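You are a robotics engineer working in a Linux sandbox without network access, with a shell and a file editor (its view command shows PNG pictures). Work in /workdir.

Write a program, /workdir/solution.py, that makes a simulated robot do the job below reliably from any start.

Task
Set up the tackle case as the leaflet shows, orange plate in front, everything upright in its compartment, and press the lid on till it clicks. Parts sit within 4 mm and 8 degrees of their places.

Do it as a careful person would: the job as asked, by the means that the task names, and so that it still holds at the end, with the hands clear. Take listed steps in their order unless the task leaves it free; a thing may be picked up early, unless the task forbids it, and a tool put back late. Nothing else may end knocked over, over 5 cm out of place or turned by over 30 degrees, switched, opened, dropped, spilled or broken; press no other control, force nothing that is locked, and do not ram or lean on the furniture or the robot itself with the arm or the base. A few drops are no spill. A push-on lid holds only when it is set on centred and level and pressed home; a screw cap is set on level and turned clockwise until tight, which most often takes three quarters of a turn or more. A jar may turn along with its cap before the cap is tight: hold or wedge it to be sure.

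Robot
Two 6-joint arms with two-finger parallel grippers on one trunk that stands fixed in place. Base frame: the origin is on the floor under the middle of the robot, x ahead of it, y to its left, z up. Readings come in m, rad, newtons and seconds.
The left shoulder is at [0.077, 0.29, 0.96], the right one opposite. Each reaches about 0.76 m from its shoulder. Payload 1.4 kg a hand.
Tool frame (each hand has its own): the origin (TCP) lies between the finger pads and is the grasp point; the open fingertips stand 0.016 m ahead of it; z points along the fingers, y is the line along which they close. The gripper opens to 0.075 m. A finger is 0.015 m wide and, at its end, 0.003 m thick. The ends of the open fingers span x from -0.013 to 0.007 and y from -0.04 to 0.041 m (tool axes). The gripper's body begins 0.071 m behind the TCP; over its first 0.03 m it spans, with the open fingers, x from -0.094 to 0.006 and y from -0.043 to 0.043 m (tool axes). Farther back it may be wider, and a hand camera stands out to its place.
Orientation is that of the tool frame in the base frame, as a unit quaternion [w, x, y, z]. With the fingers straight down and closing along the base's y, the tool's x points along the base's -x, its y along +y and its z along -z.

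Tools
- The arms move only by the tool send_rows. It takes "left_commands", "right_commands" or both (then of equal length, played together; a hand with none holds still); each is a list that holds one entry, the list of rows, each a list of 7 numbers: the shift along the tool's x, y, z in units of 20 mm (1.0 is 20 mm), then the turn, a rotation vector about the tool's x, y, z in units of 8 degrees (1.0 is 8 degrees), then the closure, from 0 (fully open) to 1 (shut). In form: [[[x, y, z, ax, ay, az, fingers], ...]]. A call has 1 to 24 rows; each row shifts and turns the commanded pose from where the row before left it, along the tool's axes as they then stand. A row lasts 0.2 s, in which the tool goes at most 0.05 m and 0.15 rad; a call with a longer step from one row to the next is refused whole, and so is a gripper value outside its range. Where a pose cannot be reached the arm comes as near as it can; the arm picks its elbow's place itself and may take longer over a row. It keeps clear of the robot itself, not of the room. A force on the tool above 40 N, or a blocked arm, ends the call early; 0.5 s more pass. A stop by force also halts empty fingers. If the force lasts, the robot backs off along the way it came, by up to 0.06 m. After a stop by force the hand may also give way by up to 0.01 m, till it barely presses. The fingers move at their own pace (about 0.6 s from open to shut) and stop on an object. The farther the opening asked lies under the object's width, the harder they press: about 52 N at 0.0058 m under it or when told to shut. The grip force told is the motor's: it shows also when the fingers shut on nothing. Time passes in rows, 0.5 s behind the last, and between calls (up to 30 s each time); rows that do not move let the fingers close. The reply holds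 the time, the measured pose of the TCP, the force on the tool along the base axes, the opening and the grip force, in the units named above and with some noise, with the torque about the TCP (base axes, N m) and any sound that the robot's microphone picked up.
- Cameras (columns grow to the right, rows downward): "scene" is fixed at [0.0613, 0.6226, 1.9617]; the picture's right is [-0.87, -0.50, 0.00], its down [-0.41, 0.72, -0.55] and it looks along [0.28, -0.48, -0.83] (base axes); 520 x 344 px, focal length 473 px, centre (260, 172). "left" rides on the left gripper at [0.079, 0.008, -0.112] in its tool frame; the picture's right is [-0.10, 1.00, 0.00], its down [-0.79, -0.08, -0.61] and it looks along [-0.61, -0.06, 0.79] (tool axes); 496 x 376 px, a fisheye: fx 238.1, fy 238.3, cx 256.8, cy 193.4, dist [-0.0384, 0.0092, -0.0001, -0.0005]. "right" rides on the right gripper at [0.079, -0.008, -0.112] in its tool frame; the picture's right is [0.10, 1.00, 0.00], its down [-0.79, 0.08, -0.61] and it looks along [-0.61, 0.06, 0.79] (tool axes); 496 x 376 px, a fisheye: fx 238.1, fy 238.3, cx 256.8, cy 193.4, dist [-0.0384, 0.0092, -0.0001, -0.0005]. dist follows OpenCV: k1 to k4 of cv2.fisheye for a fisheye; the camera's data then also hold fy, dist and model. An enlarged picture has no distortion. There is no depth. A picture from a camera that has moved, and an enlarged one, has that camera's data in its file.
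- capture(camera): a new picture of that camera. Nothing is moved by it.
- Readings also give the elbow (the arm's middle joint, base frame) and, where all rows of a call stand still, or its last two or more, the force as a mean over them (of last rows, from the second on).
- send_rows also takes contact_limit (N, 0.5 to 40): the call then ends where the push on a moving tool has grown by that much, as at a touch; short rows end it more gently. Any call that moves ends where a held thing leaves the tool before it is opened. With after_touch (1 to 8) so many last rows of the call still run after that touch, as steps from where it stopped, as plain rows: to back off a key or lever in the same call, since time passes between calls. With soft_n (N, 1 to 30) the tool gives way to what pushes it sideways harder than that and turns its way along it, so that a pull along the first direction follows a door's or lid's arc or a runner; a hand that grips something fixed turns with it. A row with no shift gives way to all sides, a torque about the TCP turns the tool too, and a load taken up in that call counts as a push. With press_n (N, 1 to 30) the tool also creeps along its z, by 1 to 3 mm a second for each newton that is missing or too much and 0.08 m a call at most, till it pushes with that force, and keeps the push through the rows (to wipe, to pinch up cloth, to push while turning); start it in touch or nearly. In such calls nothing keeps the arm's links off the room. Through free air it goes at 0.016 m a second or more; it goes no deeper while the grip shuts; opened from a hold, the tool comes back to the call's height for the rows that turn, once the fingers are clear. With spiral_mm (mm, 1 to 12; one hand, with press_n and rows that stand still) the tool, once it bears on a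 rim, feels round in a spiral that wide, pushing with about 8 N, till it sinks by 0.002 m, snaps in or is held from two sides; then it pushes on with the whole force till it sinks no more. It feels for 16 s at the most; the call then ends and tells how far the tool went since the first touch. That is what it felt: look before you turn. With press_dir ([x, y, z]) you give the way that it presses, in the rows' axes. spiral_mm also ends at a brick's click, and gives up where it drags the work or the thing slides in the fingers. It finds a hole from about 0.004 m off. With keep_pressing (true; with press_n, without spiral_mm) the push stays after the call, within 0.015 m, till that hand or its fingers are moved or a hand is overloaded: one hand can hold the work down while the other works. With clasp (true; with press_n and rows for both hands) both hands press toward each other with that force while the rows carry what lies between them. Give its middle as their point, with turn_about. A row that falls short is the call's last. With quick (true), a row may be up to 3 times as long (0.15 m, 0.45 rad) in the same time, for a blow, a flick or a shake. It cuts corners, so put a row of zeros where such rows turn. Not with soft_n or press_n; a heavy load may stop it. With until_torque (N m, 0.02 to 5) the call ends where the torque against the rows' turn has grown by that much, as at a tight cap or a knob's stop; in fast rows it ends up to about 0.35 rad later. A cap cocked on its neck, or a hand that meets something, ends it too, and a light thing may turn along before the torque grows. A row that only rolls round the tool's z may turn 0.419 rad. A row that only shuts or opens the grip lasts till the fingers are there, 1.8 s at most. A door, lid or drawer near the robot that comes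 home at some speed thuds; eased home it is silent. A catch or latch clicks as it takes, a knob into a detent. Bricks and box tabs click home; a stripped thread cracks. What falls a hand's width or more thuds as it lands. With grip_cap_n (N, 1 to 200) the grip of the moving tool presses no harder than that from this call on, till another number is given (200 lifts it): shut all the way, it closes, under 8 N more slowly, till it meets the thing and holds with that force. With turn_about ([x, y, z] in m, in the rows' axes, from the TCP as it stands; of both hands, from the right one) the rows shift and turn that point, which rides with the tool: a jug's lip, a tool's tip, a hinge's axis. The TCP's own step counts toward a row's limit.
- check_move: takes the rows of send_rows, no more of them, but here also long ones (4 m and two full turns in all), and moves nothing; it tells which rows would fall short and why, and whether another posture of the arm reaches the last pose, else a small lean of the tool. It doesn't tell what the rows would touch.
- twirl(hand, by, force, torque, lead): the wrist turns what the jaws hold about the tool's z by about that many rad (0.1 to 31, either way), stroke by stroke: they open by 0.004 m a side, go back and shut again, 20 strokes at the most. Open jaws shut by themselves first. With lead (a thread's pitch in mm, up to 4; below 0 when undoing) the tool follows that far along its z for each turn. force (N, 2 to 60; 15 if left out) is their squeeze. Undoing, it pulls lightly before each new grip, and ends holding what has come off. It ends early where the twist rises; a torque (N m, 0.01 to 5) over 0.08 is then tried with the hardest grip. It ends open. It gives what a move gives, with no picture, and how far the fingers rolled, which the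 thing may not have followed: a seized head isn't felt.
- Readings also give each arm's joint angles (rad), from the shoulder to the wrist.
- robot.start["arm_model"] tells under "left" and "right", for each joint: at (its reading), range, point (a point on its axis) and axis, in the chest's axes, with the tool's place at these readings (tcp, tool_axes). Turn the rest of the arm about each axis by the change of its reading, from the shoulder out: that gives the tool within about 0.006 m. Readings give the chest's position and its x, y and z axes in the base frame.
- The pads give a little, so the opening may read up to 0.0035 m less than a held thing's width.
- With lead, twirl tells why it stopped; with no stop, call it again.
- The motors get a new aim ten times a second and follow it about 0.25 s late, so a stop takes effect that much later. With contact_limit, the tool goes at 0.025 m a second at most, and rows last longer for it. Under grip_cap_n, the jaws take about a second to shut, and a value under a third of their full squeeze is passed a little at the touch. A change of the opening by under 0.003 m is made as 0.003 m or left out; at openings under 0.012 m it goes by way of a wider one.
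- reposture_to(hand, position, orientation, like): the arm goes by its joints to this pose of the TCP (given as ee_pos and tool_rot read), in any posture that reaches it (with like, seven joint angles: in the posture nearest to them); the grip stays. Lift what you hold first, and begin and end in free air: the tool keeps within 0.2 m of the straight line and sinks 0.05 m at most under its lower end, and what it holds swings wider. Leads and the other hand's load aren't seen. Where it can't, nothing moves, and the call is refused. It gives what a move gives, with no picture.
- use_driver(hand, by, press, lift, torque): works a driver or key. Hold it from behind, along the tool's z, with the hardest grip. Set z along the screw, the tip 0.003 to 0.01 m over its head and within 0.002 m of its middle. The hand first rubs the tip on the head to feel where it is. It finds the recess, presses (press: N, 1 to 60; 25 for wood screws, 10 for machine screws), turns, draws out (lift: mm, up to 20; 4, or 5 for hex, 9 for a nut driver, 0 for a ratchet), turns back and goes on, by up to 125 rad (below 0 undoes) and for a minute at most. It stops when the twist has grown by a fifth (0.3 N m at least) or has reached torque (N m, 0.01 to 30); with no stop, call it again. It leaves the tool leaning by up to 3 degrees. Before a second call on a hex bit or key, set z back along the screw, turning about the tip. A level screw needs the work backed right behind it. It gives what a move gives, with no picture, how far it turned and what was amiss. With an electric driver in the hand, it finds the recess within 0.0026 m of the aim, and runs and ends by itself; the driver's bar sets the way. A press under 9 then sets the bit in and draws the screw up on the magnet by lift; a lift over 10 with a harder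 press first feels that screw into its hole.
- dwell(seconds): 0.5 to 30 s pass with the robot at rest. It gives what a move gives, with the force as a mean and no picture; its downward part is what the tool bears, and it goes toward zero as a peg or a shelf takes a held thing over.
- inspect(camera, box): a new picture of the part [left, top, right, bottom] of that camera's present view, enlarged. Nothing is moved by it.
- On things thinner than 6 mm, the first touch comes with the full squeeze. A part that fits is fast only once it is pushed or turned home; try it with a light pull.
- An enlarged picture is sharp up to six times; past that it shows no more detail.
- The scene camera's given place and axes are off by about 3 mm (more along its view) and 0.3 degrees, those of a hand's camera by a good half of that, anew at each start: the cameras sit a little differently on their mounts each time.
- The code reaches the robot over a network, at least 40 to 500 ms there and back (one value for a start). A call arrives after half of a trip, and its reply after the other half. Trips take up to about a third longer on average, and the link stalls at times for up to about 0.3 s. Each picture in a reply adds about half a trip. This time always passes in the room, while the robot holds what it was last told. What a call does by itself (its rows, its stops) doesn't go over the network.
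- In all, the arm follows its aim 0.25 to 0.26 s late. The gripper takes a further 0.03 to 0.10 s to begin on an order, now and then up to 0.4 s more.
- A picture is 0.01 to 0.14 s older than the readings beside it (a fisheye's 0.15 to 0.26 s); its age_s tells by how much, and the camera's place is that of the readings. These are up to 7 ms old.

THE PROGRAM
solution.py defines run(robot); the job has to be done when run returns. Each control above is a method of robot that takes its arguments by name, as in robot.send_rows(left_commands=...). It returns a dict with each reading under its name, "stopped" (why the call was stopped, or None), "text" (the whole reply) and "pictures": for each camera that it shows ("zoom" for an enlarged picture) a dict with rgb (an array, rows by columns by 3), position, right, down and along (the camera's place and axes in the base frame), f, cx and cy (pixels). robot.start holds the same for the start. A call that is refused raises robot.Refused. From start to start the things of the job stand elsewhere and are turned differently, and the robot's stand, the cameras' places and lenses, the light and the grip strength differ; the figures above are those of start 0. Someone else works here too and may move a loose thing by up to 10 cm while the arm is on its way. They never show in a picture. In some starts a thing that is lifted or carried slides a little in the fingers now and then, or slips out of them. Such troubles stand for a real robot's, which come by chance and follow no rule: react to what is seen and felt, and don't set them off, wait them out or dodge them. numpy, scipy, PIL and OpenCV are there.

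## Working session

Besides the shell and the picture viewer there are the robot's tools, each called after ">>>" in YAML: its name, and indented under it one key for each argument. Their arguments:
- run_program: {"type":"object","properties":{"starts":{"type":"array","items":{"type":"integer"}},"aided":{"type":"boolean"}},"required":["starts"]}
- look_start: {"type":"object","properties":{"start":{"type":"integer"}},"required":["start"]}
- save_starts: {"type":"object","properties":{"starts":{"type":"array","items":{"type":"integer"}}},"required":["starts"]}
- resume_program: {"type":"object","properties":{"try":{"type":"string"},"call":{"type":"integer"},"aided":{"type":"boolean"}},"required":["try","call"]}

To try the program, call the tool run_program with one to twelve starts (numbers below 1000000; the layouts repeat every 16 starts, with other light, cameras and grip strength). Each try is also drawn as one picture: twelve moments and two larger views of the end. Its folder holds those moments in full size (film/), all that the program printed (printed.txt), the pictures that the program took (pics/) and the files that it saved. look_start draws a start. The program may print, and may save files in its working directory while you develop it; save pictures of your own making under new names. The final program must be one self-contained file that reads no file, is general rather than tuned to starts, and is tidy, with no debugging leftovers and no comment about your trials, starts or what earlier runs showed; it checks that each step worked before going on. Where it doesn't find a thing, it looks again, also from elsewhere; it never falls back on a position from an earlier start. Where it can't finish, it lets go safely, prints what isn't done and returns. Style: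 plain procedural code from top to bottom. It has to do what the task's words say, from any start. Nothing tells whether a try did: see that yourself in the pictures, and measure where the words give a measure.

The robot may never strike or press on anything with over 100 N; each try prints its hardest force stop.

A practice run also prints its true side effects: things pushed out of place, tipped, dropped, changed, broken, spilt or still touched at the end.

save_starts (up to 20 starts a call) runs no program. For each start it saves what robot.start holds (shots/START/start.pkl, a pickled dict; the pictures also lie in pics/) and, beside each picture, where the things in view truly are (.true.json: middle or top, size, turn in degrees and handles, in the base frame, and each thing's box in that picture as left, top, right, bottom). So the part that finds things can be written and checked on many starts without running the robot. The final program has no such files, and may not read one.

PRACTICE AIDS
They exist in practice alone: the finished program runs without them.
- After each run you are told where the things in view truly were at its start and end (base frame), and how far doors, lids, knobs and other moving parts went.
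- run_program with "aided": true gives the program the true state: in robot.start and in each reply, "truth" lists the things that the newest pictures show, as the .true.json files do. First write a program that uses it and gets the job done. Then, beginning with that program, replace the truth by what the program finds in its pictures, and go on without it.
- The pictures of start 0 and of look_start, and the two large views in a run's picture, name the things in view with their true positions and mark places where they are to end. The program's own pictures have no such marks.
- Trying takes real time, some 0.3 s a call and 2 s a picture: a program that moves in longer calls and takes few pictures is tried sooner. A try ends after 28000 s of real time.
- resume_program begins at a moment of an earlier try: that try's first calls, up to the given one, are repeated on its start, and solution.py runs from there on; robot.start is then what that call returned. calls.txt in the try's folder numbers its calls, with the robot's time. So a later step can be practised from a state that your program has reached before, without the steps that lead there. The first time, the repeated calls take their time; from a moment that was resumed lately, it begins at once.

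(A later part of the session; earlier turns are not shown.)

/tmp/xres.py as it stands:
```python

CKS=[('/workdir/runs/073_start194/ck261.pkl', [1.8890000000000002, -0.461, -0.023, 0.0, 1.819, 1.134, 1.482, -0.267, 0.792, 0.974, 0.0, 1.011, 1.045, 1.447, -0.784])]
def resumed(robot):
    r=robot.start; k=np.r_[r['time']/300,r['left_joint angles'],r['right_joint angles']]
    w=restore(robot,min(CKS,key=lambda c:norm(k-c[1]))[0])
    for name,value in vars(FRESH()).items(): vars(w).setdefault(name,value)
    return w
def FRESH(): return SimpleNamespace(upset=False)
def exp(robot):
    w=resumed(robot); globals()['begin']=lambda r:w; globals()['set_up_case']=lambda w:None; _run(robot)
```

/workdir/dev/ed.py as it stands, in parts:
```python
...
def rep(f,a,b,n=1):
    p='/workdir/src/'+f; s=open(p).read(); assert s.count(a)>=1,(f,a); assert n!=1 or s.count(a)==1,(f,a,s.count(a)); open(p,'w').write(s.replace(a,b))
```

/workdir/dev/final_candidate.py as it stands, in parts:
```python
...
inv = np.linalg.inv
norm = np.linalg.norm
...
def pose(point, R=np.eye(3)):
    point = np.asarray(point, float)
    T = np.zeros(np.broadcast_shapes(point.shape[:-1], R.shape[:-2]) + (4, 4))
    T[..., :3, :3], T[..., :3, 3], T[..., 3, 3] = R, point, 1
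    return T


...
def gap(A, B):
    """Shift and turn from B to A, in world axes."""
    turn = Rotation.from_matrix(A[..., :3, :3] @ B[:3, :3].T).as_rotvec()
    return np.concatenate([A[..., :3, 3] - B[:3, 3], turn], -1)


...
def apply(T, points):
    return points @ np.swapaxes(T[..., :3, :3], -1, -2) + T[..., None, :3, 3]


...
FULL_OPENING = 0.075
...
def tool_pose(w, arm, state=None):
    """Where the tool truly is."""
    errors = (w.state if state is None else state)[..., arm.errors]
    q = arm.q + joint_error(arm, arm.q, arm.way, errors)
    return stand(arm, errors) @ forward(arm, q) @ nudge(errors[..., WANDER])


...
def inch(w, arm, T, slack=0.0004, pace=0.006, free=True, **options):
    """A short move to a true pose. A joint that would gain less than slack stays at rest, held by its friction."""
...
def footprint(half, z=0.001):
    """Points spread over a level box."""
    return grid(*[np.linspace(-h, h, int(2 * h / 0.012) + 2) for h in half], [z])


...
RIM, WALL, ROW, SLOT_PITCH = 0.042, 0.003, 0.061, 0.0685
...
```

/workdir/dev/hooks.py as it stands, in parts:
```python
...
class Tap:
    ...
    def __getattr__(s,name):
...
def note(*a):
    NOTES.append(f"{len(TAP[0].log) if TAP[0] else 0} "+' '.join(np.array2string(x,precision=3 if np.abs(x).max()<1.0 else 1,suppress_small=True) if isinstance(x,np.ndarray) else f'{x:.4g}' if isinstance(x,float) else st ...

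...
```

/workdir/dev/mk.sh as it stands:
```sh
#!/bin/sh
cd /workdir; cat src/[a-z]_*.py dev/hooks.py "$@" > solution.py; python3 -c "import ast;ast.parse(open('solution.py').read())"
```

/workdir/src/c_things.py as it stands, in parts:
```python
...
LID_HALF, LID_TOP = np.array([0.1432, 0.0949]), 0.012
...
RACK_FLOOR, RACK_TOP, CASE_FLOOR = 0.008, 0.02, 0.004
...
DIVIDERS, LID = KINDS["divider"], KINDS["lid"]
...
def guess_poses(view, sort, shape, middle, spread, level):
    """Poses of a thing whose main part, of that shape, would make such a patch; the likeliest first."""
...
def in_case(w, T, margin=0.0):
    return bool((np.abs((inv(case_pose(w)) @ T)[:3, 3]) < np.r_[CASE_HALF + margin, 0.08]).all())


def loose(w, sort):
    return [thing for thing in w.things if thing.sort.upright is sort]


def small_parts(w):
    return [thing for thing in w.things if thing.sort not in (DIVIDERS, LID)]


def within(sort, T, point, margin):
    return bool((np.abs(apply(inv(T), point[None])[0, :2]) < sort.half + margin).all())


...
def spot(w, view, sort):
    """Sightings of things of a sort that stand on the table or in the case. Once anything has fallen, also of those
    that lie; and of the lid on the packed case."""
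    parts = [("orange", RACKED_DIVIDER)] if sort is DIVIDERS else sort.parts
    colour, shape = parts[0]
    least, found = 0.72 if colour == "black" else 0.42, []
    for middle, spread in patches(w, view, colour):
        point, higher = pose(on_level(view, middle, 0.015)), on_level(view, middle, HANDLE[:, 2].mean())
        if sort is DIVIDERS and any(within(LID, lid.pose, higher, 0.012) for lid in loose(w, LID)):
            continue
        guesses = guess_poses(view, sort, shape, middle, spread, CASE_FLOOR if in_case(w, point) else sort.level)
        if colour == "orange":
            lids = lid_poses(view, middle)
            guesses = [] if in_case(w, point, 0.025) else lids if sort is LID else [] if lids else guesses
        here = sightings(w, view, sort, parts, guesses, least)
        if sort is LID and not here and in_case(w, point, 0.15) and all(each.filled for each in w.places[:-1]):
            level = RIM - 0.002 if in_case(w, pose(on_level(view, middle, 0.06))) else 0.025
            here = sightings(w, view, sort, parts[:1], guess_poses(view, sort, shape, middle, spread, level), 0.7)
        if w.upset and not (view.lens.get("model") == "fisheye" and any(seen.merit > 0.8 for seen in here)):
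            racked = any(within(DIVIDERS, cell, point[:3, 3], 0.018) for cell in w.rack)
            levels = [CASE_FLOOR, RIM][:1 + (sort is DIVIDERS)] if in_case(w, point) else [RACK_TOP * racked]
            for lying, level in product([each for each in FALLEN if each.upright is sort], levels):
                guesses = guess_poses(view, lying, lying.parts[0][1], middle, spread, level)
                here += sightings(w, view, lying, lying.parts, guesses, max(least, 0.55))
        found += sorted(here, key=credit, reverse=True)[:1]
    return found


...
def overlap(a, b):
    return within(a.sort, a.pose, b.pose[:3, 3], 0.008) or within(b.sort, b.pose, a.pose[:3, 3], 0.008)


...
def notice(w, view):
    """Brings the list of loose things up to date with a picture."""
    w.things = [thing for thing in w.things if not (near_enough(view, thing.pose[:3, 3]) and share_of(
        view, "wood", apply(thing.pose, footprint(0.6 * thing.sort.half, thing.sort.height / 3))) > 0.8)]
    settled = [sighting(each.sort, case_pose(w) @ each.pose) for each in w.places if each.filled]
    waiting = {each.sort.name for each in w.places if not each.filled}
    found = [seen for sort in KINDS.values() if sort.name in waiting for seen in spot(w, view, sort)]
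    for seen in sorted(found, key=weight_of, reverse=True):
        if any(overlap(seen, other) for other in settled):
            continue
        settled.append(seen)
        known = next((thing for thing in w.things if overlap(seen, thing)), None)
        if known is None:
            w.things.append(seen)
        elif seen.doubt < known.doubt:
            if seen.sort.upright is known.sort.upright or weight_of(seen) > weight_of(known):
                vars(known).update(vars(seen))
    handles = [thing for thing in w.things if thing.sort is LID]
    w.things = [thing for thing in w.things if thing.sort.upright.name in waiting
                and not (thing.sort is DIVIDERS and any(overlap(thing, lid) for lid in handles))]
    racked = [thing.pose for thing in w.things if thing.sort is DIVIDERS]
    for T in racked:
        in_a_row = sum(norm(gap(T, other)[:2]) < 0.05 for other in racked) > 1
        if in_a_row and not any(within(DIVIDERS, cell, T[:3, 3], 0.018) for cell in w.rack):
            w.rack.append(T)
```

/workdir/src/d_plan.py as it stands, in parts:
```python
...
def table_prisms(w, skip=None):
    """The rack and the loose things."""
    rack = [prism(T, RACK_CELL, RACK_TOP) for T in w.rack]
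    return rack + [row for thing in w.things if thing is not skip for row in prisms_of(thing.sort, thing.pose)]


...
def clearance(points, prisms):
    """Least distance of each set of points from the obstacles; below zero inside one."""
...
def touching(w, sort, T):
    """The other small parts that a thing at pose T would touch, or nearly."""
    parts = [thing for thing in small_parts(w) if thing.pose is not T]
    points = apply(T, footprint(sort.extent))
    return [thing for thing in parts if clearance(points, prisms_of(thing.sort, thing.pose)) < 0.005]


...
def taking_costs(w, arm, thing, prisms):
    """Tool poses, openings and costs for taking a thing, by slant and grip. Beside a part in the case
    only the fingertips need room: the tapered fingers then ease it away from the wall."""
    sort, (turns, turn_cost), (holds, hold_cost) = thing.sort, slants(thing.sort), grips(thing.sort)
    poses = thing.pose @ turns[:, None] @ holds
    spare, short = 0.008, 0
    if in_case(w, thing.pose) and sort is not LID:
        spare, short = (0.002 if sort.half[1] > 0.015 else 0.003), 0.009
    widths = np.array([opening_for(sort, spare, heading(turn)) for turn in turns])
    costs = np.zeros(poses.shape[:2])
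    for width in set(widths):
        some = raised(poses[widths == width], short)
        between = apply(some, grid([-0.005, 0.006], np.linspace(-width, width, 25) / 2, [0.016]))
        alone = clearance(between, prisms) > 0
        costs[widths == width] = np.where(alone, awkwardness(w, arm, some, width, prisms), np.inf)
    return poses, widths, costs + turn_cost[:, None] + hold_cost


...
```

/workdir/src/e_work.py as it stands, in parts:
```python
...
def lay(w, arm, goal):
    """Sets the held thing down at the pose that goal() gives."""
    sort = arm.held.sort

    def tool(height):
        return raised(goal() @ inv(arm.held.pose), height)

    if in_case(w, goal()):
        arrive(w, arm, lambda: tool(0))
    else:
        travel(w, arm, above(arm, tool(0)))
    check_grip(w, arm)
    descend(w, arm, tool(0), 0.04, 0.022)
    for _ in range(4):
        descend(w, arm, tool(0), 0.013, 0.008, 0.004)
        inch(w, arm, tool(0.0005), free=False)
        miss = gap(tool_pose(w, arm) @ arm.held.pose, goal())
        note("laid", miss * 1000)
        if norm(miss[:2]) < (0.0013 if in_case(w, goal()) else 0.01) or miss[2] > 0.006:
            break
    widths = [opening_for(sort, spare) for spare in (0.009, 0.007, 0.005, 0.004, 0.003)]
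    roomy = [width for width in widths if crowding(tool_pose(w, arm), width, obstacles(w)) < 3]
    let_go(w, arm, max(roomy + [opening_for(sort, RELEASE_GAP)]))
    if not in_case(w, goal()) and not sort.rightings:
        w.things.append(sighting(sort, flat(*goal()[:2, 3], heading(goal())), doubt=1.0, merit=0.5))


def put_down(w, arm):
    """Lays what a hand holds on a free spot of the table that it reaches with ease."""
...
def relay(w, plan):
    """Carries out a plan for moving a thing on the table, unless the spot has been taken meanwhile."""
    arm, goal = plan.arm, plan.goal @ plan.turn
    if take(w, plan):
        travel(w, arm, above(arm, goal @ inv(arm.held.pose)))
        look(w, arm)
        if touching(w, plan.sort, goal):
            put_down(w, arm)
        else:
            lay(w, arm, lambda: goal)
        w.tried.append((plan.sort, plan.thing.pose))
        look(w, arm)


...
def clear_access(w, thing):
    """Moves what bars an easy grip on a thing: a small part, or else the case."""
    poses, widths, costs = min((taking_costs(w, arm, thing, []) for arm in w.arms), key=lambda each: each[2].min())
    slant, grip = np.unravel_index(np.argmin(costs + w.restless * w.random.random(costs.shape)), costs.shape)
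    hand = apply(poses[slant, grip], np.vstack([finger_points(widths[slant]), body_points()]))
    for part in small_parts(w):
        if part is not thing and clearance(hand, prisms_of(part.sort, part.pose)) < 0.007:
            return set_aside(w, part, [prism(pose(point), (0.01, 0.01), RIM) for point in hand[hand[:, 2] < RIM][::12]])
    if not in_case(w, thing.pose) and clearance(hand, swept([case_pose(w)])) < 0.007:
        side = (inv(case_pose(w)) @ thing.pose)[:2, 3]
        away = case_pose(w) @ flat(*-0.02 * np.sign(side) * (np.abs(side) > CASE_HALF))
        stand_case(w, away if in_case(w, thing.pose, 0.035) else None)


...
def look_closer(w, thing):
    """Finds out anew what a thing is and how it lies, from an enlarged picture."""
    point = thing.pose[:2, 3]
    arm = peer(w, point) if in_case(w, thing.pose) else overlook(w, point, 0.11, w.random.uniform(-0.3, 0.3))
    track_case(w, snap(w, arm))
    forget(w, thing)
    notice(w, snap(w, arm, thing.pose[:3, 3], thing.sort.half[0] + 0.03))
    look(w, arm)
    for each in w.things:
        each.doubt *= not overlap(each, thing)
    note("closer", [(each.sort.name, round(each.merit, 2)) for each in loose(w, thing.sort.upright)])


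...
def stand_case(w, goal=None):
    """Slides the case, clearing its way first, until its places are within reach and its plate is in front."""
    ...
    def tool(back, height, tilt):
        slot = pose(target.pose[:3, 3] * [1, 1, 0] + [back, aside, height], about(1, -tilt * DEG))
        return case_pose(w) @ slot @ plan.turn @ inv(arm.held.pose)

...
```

```bash
cd /workdir/dev; cat > q49.py <<'E'
import glob,re,numpy as np
Z=[]
for d in sorted(glob.glob('/workdir/runs/0[5-9]*_start*')):
    if int(d.split('/')[-1][:3])<59: continue
    try: L=open(d+'/notes.txt').read().split('\n')
    except: continue
    last=''
    for i,l in enumerate(L):
        p=l.split()
        if len(p)<2: continue
        if p[1] in('pack','aside','right'): last=l
        if p[1]=='laid' and not ' laid ' in L[i+1]:
            v=[float(x) for x in re.findall(r'-?\d+\.?\d*',l.split('laid')[1])]; Z.append(v[:3])
            if v[2]>3.5 or np.hypot(*v[:2])>4: print(d.split('/')[-1],last[:90],'|',l[:60])
print(len(Z),np.percentile(Z,[0,1,50,99,100],axis=0))
E
python3 q49.py
```

```text
059_start148 101 aside spool [ 0.425 -0.097] ('right', array([ 0.42 , -0.524]), np.float64(0.0)) | 124 laid [ 2.2 -1.8  5.6 -8.1 -9.3 -1.9]
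063_start153 174 pack gold lure ('left', array([0.42 , 0.507]), np.float64(4.4), 35) | 209 laid [ 1.4 -1.   4.5 -3.9 -2.   0.7]
070_start165 588 pack black pot ('left', array([0.511, 0.337]), np.float64(2.8), 30) | 619 laid [ 1.5 -2.1  6.1 -7.4  1.7 -3.5]
070_start168 680 pack spool ('left', array([0.424, 0.495]), np.float64(2.3), 20) | 703 laid [-1.1  0.6  4.2  4.6  5.4  2.1]
071_start172 636 pack black pot ('left', array([0.6  , 0.149]), np.float64(3.3), 30) | 663 laid [ 0.7 -1.1  3.8 -4.9 -4.  -0.5]
071_start177 515 pack green pot ('right', array([ 0.389, -0.524]), np.float64(8.3), 35) | 539 laid [  2.1   2.2  10.1  12.5 -10.3  -0.7]
071_start178 162 aside gold lure [0.381 0.224] ('left', array([0.39 , 0.609]), np.float64(0.2)) | 185 laid [ 2.   2.3  8.4  8.3 -5.2 -2.3]
073_start180 526 pack spool ('right', array([ 0.42 , -0.526]), np.float64(3.1), 20) | 550 laid [ 0.4  1.   4.1  0.2  0.6 -0.2]
073_start183 571 pack spool ('left', array([0.451, 0.533]), np.float64(2.2), 20) | 597 laid [ 0.8 -0.4  4.8 -0.1 -1.8  2.7]
073_start183 888 aside lid [ 0.738 -0.273] ('right', array([ 0.57 , -0.486]), np.float64(8.7)) | 917 laid [ 1.2 -0.9  9.1 -4.8 -4.7 -2.1]
073_start199 908 aside lid [ 0.713 -0.275] ('right', array([ 0.51 , -0.517]), np.float64(5.7)) | 935 laid [ 0.9 -0.6  6.8  0.8 -1.7 -2.8]
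075_start204 500 pack gold lure ('right', array([ 0.391, -0.672]), np.float64(1.4), 20) | 525 laid [ 0.9  0.4  3.8 -0.3 -1.8  3.5]
075_start204 562 aside teal lure [0.328 0.289] ('right', array([ 0.48 , -0.252]), np.float64(4.2)) | 588 laid [  9.9   0.8  11.3   4.2 -47.9  -1.9]
075_start212 46 aside spool [ 0.424 -0.098] ('right', array([ 0.42 , -0.525]), np.float64(0.0)) | 68 laid [-0.4 -0.4  4.8  0.9  3.7  1.1]
871 [[-3.9  -2.2  -1.4 ]
 [-2.36 -1.23 -1.  ]
 [ 0.    0.    0.7 ]
 [ 2.1   1.13  4.59]
 [ 9.9   2.3  11.3 ]]
```

```bash
cd /workdir/dev; cat mid.py; cat hooks.py | head -90; ls ../runs/075_start204/ck*
```

```text
# mid.py run start call [code] -> solution.py resuming in the middle of a step (world from the last checkpoint + log)
from lib import *; import os
n,s,c=sys.argv[1:4]; c=int(c); d=rundir(n,s); st,log=load(n,s)
ck=max(k for k in (int(f.split('ck')[-1][:-4]) for f in glob.glob(d+'/ck*.pkl')) if k<=c)
p=max(i for i in pics(log) if i<c); e=log[p]
pickle.dump(dict(state=log[c][3]['state'] if c<len(log) else log[-1][3]['state'],spread=e[3]['spread'],world=pickle.loads(e[2]['world']),arms=log[c-1][3]['arms']),open(f'{d}/mid{c}.pk','wb'))
open('/tmp/xres.py','w').write(f'''
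def exp(robot):
    w=restore(robot,{d+f'/ck{ck}.pkl'!r}); robot.base={c}; m=pickle.load(open({d+f'/mid{c}.pk'!r},'rb'))
    w.state,w.spread=m['state'],m['spread']
    for a,x in zip(w.arms,m['arms']): a.__dict__.update(x); a.in_step=False; a.held=a.post=None
    w.things=[sighting(ALL[n],T,1e-3,.9) for n,T in m['world']['things']]
    take_readings(w,robot.start)
    for a in w.arms: a.aim=a.q
    left,right=w.arms
    {sys.argv[4] if len(sys.argv)>4 else 'pass'}
    globals()['begin']=lambda r:w; globals()['set_up_case']=lambda w:None; _run(robot)
''')
os.system('/workdir/dev/mk.sh /tmp/xres.py '+' '.join(sys.argv[5:]))


# ================= dev hooks
import pickle, time, traceback
np.set_printoptions(precision=3,suppress=True,linewidth=220)
class Tap:
    def __init__(s,robot): s.r=robot; s.start=robot.start; s.Refused=robot.Refused; s.log=[]; s.w=None; s.truth=robot.start.get('truth'); s.npic=0
    def __getattr__(s,name):
        def f(**k):
            t0=time.time(); r=getattr(s.r,name)(**k); r2=dict(r); r2['wall']=(t0,time.time())
            if r.get('pictures'):
                s.npic+=1; r2['pictures']={c:{**p,'rgb':cv2.imencode('.png',p['rgb'])[1]} for c,p in r['pictures'].items()}
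            if 'truth' in r: s.truth=r['truth']
            if r.get('stopped'): note('STOP',r['stopped'])
            for l in r.get('text','').split('\n'):
                if any(x in l for x in('sound','click','thud','hear')): note('TEXT',l)
            w=s.w
            if w is not None and r.get('pictures'): r2['world']=pickle.dumps(dict(things=[(t.sort.name,t.pose) for t in w.things],filled=[p.filled for p in w.places],held=[a.held and (a.held.sort.name,a.held.pose) for a in w.arms]))
            s.log.append((name,k,r2,None if w is None else dict(state=w.state.copy(),**({'spread':w.spread.copy()} if r.get('pictures') else {}),arms=[{k:getattr(a,k) for k in('q','aim','way','width','cast','closure')} for a in w.arms]))); return r
        return f
    def save(s): pickle.dump((s.start,s.log),open('log.pkl','wb'))
def at(p,yaw=0,lean=0,tip=0): return pose(p,attitude(yaw*DEG,lean*DEG,tip*DEG))
_begin=begin
def begin(robot):
    w=_begin(robot); robot.w=w; return w
_run=globals().get('run')
def run(robot):
    t=TAP[0]=Tap(robot)
    try: (globals().get('exp') or _run)(t)
    except Exception: print(traceback.format_exc()[-1500:])
    finally: t.save(); open('notes.txt','w').write('\n'.join(NOTES))
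def tru(robot,name): return [t for t in robot.truth if name in t['name']]
def rel(w,arm,T):
    "thing pose in case frame, mm/deg"
    o=offset(inv(case_pose(w))@T); return np.r_[o[:3]*1000,o[3:]/DEG].round(1)
def quick_cal(w,arms):
    w.state[CASE_STATE]=[.55,-.05,0]
    for a in w.arms: get_in_step(w,a); glide(w,a,at([.30,.42*a.side,.24],10*a.side,12))
    for a in arms:
        s=a.side; glide(w,a,at([.46,.08*s,.25],-25*s,17)); balance(w,a); vs=[snap(w,a)]; ok=[spot_case(w,vs[0])]
        for yaw,lean,h,dx,dy in((-50*s,22,.17,-.06,.05),(15*s,25,.16,-.08,0),(-20*s,40,.2,0,.04)):
            P=w.state[CASE_STATE]; glide(w,a,at([min(P[0]+dx,.48 if lean<30 else .56),np.clip(P[1]*s+dy,0,1)*s,h],yaw,lean)); vs.append(snap(w,a)); ok.append(track_case(w,vs[-1]))
        seat_camera(w,a,vs); print('cal',ok,w.state[CASE_STATE])
        if a is not arms[-1]: glide(w,a,at([.30,.42*s,.24],10*s,12))
def last(robot): return robot.log[-1][2]
NOTES=[]; TAP=[None]
def note(*a):
    NOTES.append(f"{len(TAP[0].log) if TAP[0] else 0} "+' '.join(np.array2string(x,precision=3 if np.abs(x).max()<1.0 else 1,suppress_small=True) if isinstance(x,np.ndarray) else f'{x:.4g}' if isinstance(x,float) else str(x) for x in a))

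import io
ALL={s.name:s for s in [*KINDS.values(),*FALLEN,CROSSWISE_DIVIDER,*WAISTS.values()]}
ALL.update({k.split(',')[0].replace('85','90').replace('84','90').replace('116','105'):v for k,v in list(ALL.items())})
class _P(pickle.Pickler):
    def persistent_id(s,o):
        if isinstance(o,Tap): return 'robot'
        if isinstance(o,SimpleNamespace) and ALL.get(getattr(o,'name',None)) is o: return o.name
def checkpoint(w):
    n=len(TAP[0].log)+TAP[0].__dict__.get('base',0); _P(open(f'ck{n}.pkl','wb')).dump(w); note('CK',n)
def restore(robot,path):
    u=type('U',(pickle.Unpickler,),{'persistent_load':lambda s,k: robot if k=='robot' else ALL[k]})
    w=robot.w=u(open(path,'rb')).load(); robot.base=int(path.split('ck')[-1][:-4]); robot.start0=True; return w

def true_case(truth):
    c=[t for t in truth if 'case' in t['name']]
    if not c: return None
    T=flat(*c[0]['centre'][:2],(c[0]['yaw']+90)*DEG)@pose([.0015,0,0]); P=np.array([p.pose[:2,3] for p in leaflet()[:6]])
    D=np.array([t['centre'][:2] for t in truth if t['name']=='divider' and t['centre'][2]<.764]).reshape(-1,2)
    if len(D)>2:
        L=apply(inv(T),np.c_[D,0*D[:,0]])[:,:2]; k=norm(L[:,None]-P,axis=2).argmin(1); P=P[k]
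        A=np.zeros((len(D),2,3)); A[:,0,0]=A[:,1,1]=1; A[:,0,2]=-P[:,1]; A[:,1,2]=P[:,0]; A=A.reshape(-1,3)
        x=np.linalg.solve(A.T@A+np.diag([1,1,.005]),A.T@(L-P).ravel()); T=T@flat(*x)
    return T
def true_miss(target,truth=None):
    truth=truth or TAP[0].truth; C=truth and true_case(truth)
    if C is None: return None
    G=C@target.pose; t=min((t for t in truth if target.sort.name.split()[-1] in t['name']),key=lambda t:norm(t['centre'][:2]-G[:2,3]),default=None)
    if t is None: return None
    o=offset(inv(G)@flat(*t['centre'][:2],t['yaw']*DEG)); return np.r_[o[:2]*1000,o[5]/DEG*(target.sort.symmetry>0),t['tilt']].round(1)
../runs/075_start204/ck186.pkl
../runs/075_start204/ck221.pkl
../runs/075_start204/ck281.pkl
../runs/075_start204/ck323.pkl
../runs/075_start204/ck396.pkl
../runs/075_start204/ck433.pkl
../runs/075_start204/ck470.pkl
../runs/075_start204/ck534.pkl
```

```bash
cd /workdir/dev; python3 - <<'E'
from ed import *
rep('e_work.py','''        if touching(w, plan.sort, goal):
            put_down(w, arm)
''','''        if clearance(apply(goal, footprint(plan.sort.extent)), table_prisms(w)) < 0.008:
            put_down(w, arm)
''')
rep('e_work.py','''        inch(w, arm, tool(0.0005), free=False)
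        miss = gap(tool_pose(w, arm) @ arm.held.pose, goal())
        note("laid", miss * 1000)
        if norm(miss[:2]) < (0.0013 if in_case(w, goal()) else 0.01) or miss[2] > 0.006:
            break
''','''        for height in (0.0005, -0.001):
            inch(w, arm, tool(height), free=False)
            miss = gap(tool_pose(w, arm) @ arm.held.pose, goal())
            note("laid", miss * 1000)
            if miss[2] < 0.004:
                break
        if norm(miss[:2]) < (0.0013 if in_case(w, goal()) else 0.01) and miss[2] < 0.006:
            break
''')
rep('e_work.py','''    """Moves what bars an easy grip on a thing: a small part, or else the case."""''','''    """Moves what bars an easy grip on a thing: a small part, the lid, or else the case."""''')
rep('e_work.py','''    for part in small_parts(w):
        if part is not thing and clearance(hand''','''    for part in small_parts(w) + loose(w, LID):
        if part is not thing and clearance(hand''')
rep('e_work.py','''stand_case(w, away if in_case(w, thing.pose, 0.035) else None)''','''stand_case(w, away if in_case(w, thing.pose, 0.035 + 0.02 * w.restless) else None)''')
rep('e_work.py','''    """Finds out anew what a thing is and how it lies, from an enlarged picture."""
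    point = thing.pose[:2, 3]
''','''    """Finds out anew what a thing is and how it lies, from an enlarged picture."""
    point = thing.pose[:2, 3]
    w.upset |= w.restless > 0.8
''')
rep('d_plan.py','''    spare, short = 0.008, 0
''','''    spare, short = np.interp(w.restless, [1, 3], [0.008, 0.003]), 0
''')
rep('c_things.py','''        known = next((thing for thing in w.things if overlap(seen, thing)), None)
        if known is None:
            w.things.append(seen)
        elif seen.doubt < known.doubt:
''','''        sure = seen.merit > 0.8
        same = [thing for thing in w.things if overlap(seen, thing) or (sure and seen.sort is thing.sort is LID)]
        known = same[0] if same else None
        if known is None:
            w.things.append(seen)
        elif seen.doubt < known.doubt or (sure and norm(gap(seen.pose, known.pose)[:2]) > 0.02):
''')
rep('c_things.py','''        guesses = guess_poses(view, sort, shape, middle, spread, CASE_FLOOR if in_case(w, point) else sort.level)
''','''        ground = CASE_FLOOR if in_case(w, point) else LID_TOP * (w.upset and sort is not LID and on_lid(w, point))
        guesses = guess_poses(view, sort, shape, middle, spread, max(ground, sort.level))
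''')
rep('c_things.py','''            racked = any(within(DIVIDERS, cell, point[:3, 3], 0.018) for cell in w.rack)
            levels = [CASE_FLOOR, RIM][:1 + (sort is DIVIDERS)] if in_case(w, point) else [RACK_TOP * racked]
''','''            levels = [RACK_TOP if any(within(DIVIDERS, cell, point[:3, 3], 0.018) for cell in w.rack) else ground]
            levels += [RIM] * (sort is DIVIDERS and in_case(w, point))
''')
rep('c_things.py','''def small_parts(w):''','''def on_lid(w, T):
    return any((np.abs((inv(lid.pose) @ T)[:2, 3]) < LID_HALF - 0.01).all() for lid in loose(w, LID))


def small_parts(w):''')
E
grep -n "def spot(" -A28 ../src/c_things.py
```

```text
318:def spot(w, view, sort):
319-    """Sightings of things of a sort that stand on the table or in the case. Once anything has fallen, also of those
320-    that lie; and of the lid on the packed case."""
321-    parts = [("orange", RACKED_DIVIDER)] if sort is DIVIDERS else sort.parts
322-    colour, shape = parts[0]
323-    least, found = 0.72 if colour == "black" else 0.42, []
324-    for middle, spread in patches(w, view, colour):
325-        point, higher = pose(on_level(view, middle, 0.015)), on_level(view, middle, HANDLE[:, 2].mean())
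326-        if sort is DIVIDERS and any(within(LID, lid.pose, higher, 0.012) for lid in loose(w, LID)):
327-            continue
328-        ground = CASE_FLOOR if in_case(w, point) else LID_TOP * (w.upset and sort is not LID and on_lid(w, point))
329-        guesses = guess_poses(view, sort, shape, middle, spread, max(ground, sort.level))
330-        if colour == "orange":
331-            lids = lid_poses(view, middle)
332-            guesses = [] if in_case(w, point, 0.025) else lids if sort is LID else [] if lids else guesses
333-        here = sightings(w, view, sort, parts, guesses, least)
334-        if sort is LID and not here and in_case(w, point, 0.15) and all(each.filled for each in w.places[:-1]):
335-            level = RIM - 0.002 if in_case(w, pose(on_level(view, middle, 0.06))) else 0.025
336-            here = sightings(w, view, sort, parts[:1], guess_poses(view, sort, shape, middle, spread, level), 0.7)
337-        if w.upset and not (view.lens.get("model") == "fisheye" and any(seen.merit > 0.8 for seen in here)):
338-            levels = [RACK_TOP if any(within(DIVIDERS, cell, point[:3, 3], 0.018) for cell in w.rack) else ground]
339-            levels += [RIM] * (sort is DIVIDERS and in_case(w, point))
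340-            for lying, level in product([each for each in FALLEN if each.upright is sort], levels):
341-                guesses = guess_poses(view, lying, lying.parts[0][1], middle, spread, level)
342-                here += sightings(w, view, lying, lying.parts, guesses, max(least, 0.55))
343-        found += sorted(here, key=credit, reverse=True)[:1]
344-    return found
345-
346-
```

```bash
cd /workdir/dev; python3 mid.py 75 204 592 "w.things.append(sighting(KINDS['teal lure'],flat(.48,-.252,0),1.0,.5)); w.places[7:]=w.places[7:]" dev/x_one.py; tail -12 ../solution.py | cut -c1-150
```

```text
    w=restore(robot,'/workdir/runs/075_start204/ck534.pkl'); robot.base=592; m=pickle.load(open('/workdir/runs/075_start204/mid592.pk','rb'))
    w.state,w.spread=m['state'],m['spread']
    for a,x in zip(w.arms,m['arms']): a.__dict__.update(x); a.in_step=False; a.held=a.post=None
    w.things=[sighting(ALL[n],T,1e-3,.9) for n,T in m['world']['things']]
    take_readings(w,robot.start)
    for a in w.arms: a.aim=a.q
    left,right=w.arms
    w.things.append(sighting(KINDS['teal lure'],flat(.48,-.252,0),1.0,.5)); w.places[7:]=w.places[7:]
    globals()['begin']=lambda r:w; globals()['set_up_case']=lambda w:None; _run(robot)
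_pack=pack
def pack(w,t):
    _pack(w,t); raise Unfinished('test over')
```

>>> resume_program:
  try: "runs/075_start204"
  call: 592

```text
start 204: the program ran to its end; ended at 1060 s after 124 calls; force stops 0; side effects: none; picture: runs/076_start204/film.png
truly, at the start (base frame, m): tackle case middle [0.538, -0.07, 0.761], turned -88.0 degrees; divider middle [0.349, -0.264, 0.766], turned -94.0 degrees; divider middle [0.346, -0.3, 0.766], turned -94.0 degrees; divider middle [0.344, -0.336, 0.766], turned -94.0 degrees; divider middle [0.342, -0.372, 0.766], turned -94.0 degrees; divider middle [0.339, -0.408, 0.766], turned -94.0 degrees; divider middle [0.337, -0.444, 0.766], turned -94.0 degrees; gold jigging lure middle [0.399, -0.125, 0.748], turned 70.0 degrees; teal jigging lure middle [0.34, -0.016, 0.748], turned -179.0 degrees; green bait pot middle [0.693, -0.106, 0.752], turned 177.0 degrees; blue line spool middle [0.432, 0.363, 0.749], turned 81.0 degrees; blue line spool middle [0.318, -0.08, 0.749], turned -119.0 degrees; black bait pot middle [0.595, 0.151, 0.752], turned 22.0 degrees; red bobber middle [0.392, 0.296, 0.757], turned 88.0 degrees; yellow bobber middle [0.438, 0.29, 0.757], turned 96.0 degrees; pink depth weight middle [0.437, 0.193, 0.755], turned -38.0 degrees
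truly, at the end (base frame, m): tackle case middle [0.433, -0.042, 0.761], turned -99.0 degrees; divider middle [0.494, -0.051, 0.762], turned -99.0 degrees; divider middle [0.363, -0.101, 0.762], turned -99.0 degrees; divider middle [0.374, -0.033, 0.762], turned -99.0 degrees; divider middle [0.385, 0.035, 0.762], turned -99.0 degrees; divider middle [0.424, -0.11, 0.762], turned -99.0 degrees; divider middle [0.445, 0.026, 0.762], turned -99.0 degrees; gold jigging lure middle [0.506, 0.016, 0.752], turned -99.0 degrees; teal jigging lure middle [0.485, -0.12, 0.752], turned -100.0 degrees; green bait pot middle [0.693, -0.106, 0.752], turned 177.0 degrees; blue line spool middle [0.432, 0.363, 0.749], turned 81.0 degrees; blue line spool middle [0.356, 0.202, 0.749], turned -89.0 degrees; black bait pot middle [0.595, 0.151, 0.752], turned 22.0 degrees; red bobber middle [0.392, 0.296, 0.757], turned 88.0 degrees; yellow bobber middle [0.438, 0.29, 0.757], turned 96.0 degrees; pink depth weight middle [0.437, 0.193, 0.755], turned -38.0 degrees
Stopped: test over. Not in place: green pot, spool, spool, black pot, red bobber, yellow bobber, pink weight, purple weight, lid
```

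```bash
cd /workdir; grep -v "measure\|sunk\| up " runs/076_start204/notes.txt | cut -c1-170
```

```text
0 CK 592
0 pack teal lure None
0 aside teal lure [ 0.48  -0.252] None
0 aside lid [ 0.528 -0.406] None
5 closer [('lid', np.float64(0.94))]
9 closer [('teal lure', np.float64(0.87))]
9 pack teal lure None
9 aside teal lure [ 0.496 -0.231] None
9 aside lid [ 0.527 -0.404] ('right', array([ 0.42 , -0.672]), np.float64(0.1))
21 width 0.0135
27 grip [ 0.6 -0.4 -0.3  4.  -4.   2.7]
33 laid [-0.9  0.9  0.1  4.6  4.5 -2.3]
43 closer []
45 pack teal lure None
45 aside teal lure [ 0.479 -0.231] ('right', array([ 0.45 , -0.282]), np.float64(0.1))
51 pack teal lure None
51 aside teal lure [ 0.479 -0.231] ('right', array([ 0.48 , -0.312]), np.float64(0.1))
61 closer [('teal lure at 90, 0', np.float64(0.94))]
61 right teal lure at 90, 0 [ 0.491 -0.234] 165 None
61 right teal lure at 90, 0 [ 0.491 -0.234] 165 ('right', array([ 0.549, -0.423]), np.float64(4.2), 46)
72 width 0.0155
77 grip [ 2.7 -0.9  1.9  0.4 -4.1 -8.4]
83 laid [ 0.6 -0.2  3.  -2.2 -4.9  0.3]
93 closer [('teal lure', np.float64(0.98))]
93 pack teal lure ('right', array([ 0.54 , -0.432]), np.float64(1.3), 20)
104 width 0.0205
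110 grip [ 0.5 -0.6  0.3  1.   0.6  9.7]
116 laid [ 1.   0.3  1.7 -0.2 -1.7  0.7]
123 in place teal lure [ -0.    0.7  -0.5  -0.   -0.  -24. ] None
123 CK 715
```

```bash
cd /workdir/dev; ls ../runs/075_start207/ck*; cat x_topple.py | head -40; grep "pack " ../runs/075_start207/notes.txt | cut -c1-120 | tail -8
```

```text
../runs/075_start207/ck172.pkl
../runs/075_start207/ck210.pkl
../runs/075_start207/ck247.pkl
../runs/075_start207/ck281.pkl
../runs/075_start207/ck315.pkl
../runs/075_start207/ck348.pkl
../runs/075_start207/ck381.pkl
../runs/075_start207/ck449.pkl
../runs/075_start207/ck510.pkl
../runs/075_start207/ck544.pkl
../runs/075_start207/ck573.pkl
../runs/075_start207/ck603.pkl
../runs/075_start207/ck645.pkl
../runs/075_start207/ck676.pkl
../runs/075_start207/ck705.pkl
../runs/075_start207/ck736.pkl
../runs/075_start207/ck769.pkl
../runs/075_start207/ck804.pkl
def truth_of(robot,name): return [t for t in robot.truth if all(k in t['name'] for k in name.split())]
def topple(w,thing,turn,becomes):
    for n in range(3):
        plan=detour(w,thing,[],None,turn)
        if plan is None:
            if n==0: set_aside(w,thing,[]); thing=(loose(w,thing.sort.upright) or [thing])[0]; continue
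            note('no topple plan',thing.sort.name); return
        if take(w,plan):
            lay(w,plan.arm,lambda:plan.goal@plan.turn); T=plan.goal
            arm=overlook(w,T[:2,3],.11,0); snap(w,arm); snap(w,arm,T[:3,3],.05)
            t=truth_of(w.robot,thing.sort.upright.name); note('TOPPLED',becomes,T[:2,3],t and (t[0]['centre'],t[0]['tilt'],t[0]['yaw']))
            new=SimpleNamespace(sort=ALL[becomes],pose=T@(ALL[becomes].rightings[0] if not thing.sort.rightings and 'lure' not in becomes else inv(turn)),doubt=1,merit=1)
            w.things.append(new); return new
def exp(robot):
    w=resumed(robot)
    for a in w.arms: a.post=None
    def one(n): return loose(w,KINDS[n])[0]
    for n in('gold lure','teal lure'): topple(w,one(n),pose([0,0,.0125],about(0,62*DEG)),n+' at 90')
    for n,a in(('green pot',90),('black pot',90),('red bobber',90),('yellow bobber',90),('pink weight',105),('purple weight',105)):
        s=ALL[f'{n} at {a}']; turn=inv(s.rightings[0])
        t=topple(w,one(n),pose([0,0,.004])@pose([0,0,s.grip_height],about(1,(78-a)*DEG))@pose([0,0,-s.grip_height])@turn,s.name)
        if t and n in('green pot','red bobber'):
            look_closer(w,t) if False else None
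            t.pose=flat(*t.pose[:2,3],heading(t.pose)); b=70 if 'pot' in n else 45
            topple(w,t,pose([0,0,s.grip_height+.004],about(1,b*DEG))@pose([0,0,-s.grip_height]),n+(' at 180' if 'pot' in n else ' at 135'))
    for t in w.things:
        if t.sort.rightings: t.pose=flat(*t.pose[:2,3],heading(t.pose)); t.doubt=9; t.merit=0
    w.upset=True; checkpoint(w)
544 pack spool ('left', array([0.423, 0.242]), np.float64(2.2), 20)
573 pack spool ('right', array([ 0.45 , -0.331]), np.float64(2.2), 20)
603 pack black pot ('left', array([0.567, 0.321]), np.float64(1.7), 20)
645 pack red bobber ('right', array([ 0.337, -0.239]), np.float64(0.2), 20)
676 pack yellow bobber ('left', array([0.325, 0.232]), np.float64(0.2), 20)
705 pack pink weight ('left', array([0.525, 0.235]), np.float64(0.4), 20)
736 pack purple weight ('left', array([0.389, 0.45 ]), np.float64(0.4), 20)
769 pack lid ('right', array([ 0.566, -0.463]), np.float64(1.4), 15)
```

```bash
cd /workdir/dev; cat > q50.py <<'E'
import glob,re,numpy as np
n=0
for d in sorted(glob.glob('/workdir/runs/0[4-9]*_start*')):
    k=int(d.split('/')[-1][:3])
    if k not in(42,47,59,67,70,71,73,75): continue
    try: L=open(d+'/notes.txt').read().split('\n')
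    except: continue
    last='';n+=1;wc=0
    for i,l in enumerate(L):
        p=l.split()
        if len(p)<2: continue
        if p[1] in('pack','aside','right'): last=l
        if p[1]=='width': wc=int(p[0])
        if p[1]=='SLIP': print(d.split('/')[-1],re.sub(r'np.float64|array','',last)[:75],'| +',int(p[0])-wc,l.split('SLIP')[1])
print(n)
E
python3 q50.py
```

```text
047_start130 479 pack teal lure ('left', ([0.591, 0.438]), (4.8), 35) | + 2  [0.564 0.341 0.078]
059_start150 426 pack gold lure ('left', ([0.584, 0.331]), (2.4), 25) | + 2  [0.57  0.267 0.079]
059_start150 851 pack purple weight ('left', ([0.352, 0.265]), (3.0), 30) | + 1  [0.355 0.262 0.074]
059_start153 433 pack gold lure ('right', ([0.542, 0.011]), (5.3), 35) | + 1  [0.544 0.005 0.081]
067_start156 451 pack gold lure ('right', ([ 0.393, -0.673]), (1.2), 20) | + 1  [ 0.395 -0.672  0.078]
067_start158 447 pack gold lure ('left', ([0.39 , 0.441]), (3.3), 10) | + 8  [0.497 0.118 0.049]
067_start158 820 pack pink weight ('left', ([0.502, 0.393]), (0.4), 20) | + 1  [0.5   0.392 0.079]
070_start162 792 aside pink weight [0.769 0.25 ] ('left', ([0.51 , 0.339]), (6.0)) | + 1  [0.764 0.249 0.076]
070_start162 815 aside pink weight [0.772 0.262] ('left', ([0.42 , 0.339]), (7.3)) | + 3  [0.555 0.313 0.078]
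070_start168 453 pack gold lure ('left', ([0.45 , 0.554]), (1.6), 10) | + 2  [0.465 0.431 0.083]
070_start168 514 pack teal lure ('left', ([0.39 , 0.244]), (2.7), 30) | + 1  [0.389 0.242 0.075]
071_start170 460 pack teal lure ('left', ([0.544, 0.472]), (2.9), 30) | + 8  [ 0.5   -0.013  0.047]
071_start170 866 aside lid [ 0.751 -0.394] ('right', ([ 0.51, -0.55]), (2.5)) | + 4  [ 0.621 -0.379  0.097]
071_start175 714 pack pink weight ('left', ([0.525, 0.235]), (0.4), 20) | + 1  [0.523 0.235 0.071]
071_start177 168 aside teal lure [0.343 0.101] ('left', ([0.39 , 0.526]), (0.0)) | + 6  [0.393 0.526 0.06 ]
073_start181 53 aside teal lure [0.365 0.134] ('left', ([0.39 , 0.246]), (0.0)) | + 6  [0.383 0.246 0.055]
073_start181 934 pack lid ('right', ([ 0.57 , -0.545]), (1.6), 25) | + 1  [ 0.565 -0.542  0.104]
075_start211 760 pack purple weight ('left', ([0.364, 0.244]), (2.8), 25) | + 8  [ 0.371 -0.173  0.047]
72
```

```bash
cd /workdir/dev; cat > x_inj.py <<'E'

INJ=SimpleNamespace(rng=None,held=None,when=-1,count=0,seen=set())
def _send_rows(s,**k):
    f=Tap.__getattr__(s,'send_rows'); w=s.w
    if INJ.rng is None: INJ.rng=np.random.default_rng(int(1e4*abs(sum(s.start['left_ft_force'])+sum(s.start['right_joint angles']))))
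    hand='left' if 'left_commands' in k else 'right'; arm=w.arms[hand=='right']; key=hand+'_commands'
    if arm.held and any(n in arm.held.sort.name for n in INJ_SORTS) and 'press_n' not in k and 'grip_cap_n' not in k:
        if INJ.held is not arm.held:
            INJ.held=arm.held; INJ.count=0; name=arm.held.sort.upright.name
            INJ.when=INJ.rng.choice([1,2,2,2,2,3,3,4]) if INJ.rng.random()<(0.1 if name in INJ.seen else INJ_P) else -1
            if INJ.when>0: INJ.seen.add(name)
        INJ.count+=1
        if INJ.count==INJ.when:
            rows=[list(r) for r in k[key][0]]; n=int(INJ.rng.integers(0,max(len(rows)-2,1))) if INJ.count>1 else len(rows)-2
            rows=(rows+[[0]*6+[1]]*2)[:n+2]
            for r in rows[n:]: r[6]=1-(arm.width+0.004)/FULL_OPENING
            note('INJECT',arm.held.sort.name,INJ.count,n)
            f(**{**k,key:[rows[:24]]}); r=dict(f(**{key:[[[0]*6+[1]]*4]})); r['stopped']='injected'; return r
    return f(**k)
Tap.send_rows=_send_rows
INJ_SORTS,INJ_P=('lure','weight','lid'),0.75
E
cd ..; dev/mk.sh dev/x_inj.py
```

```text
(no output)
```

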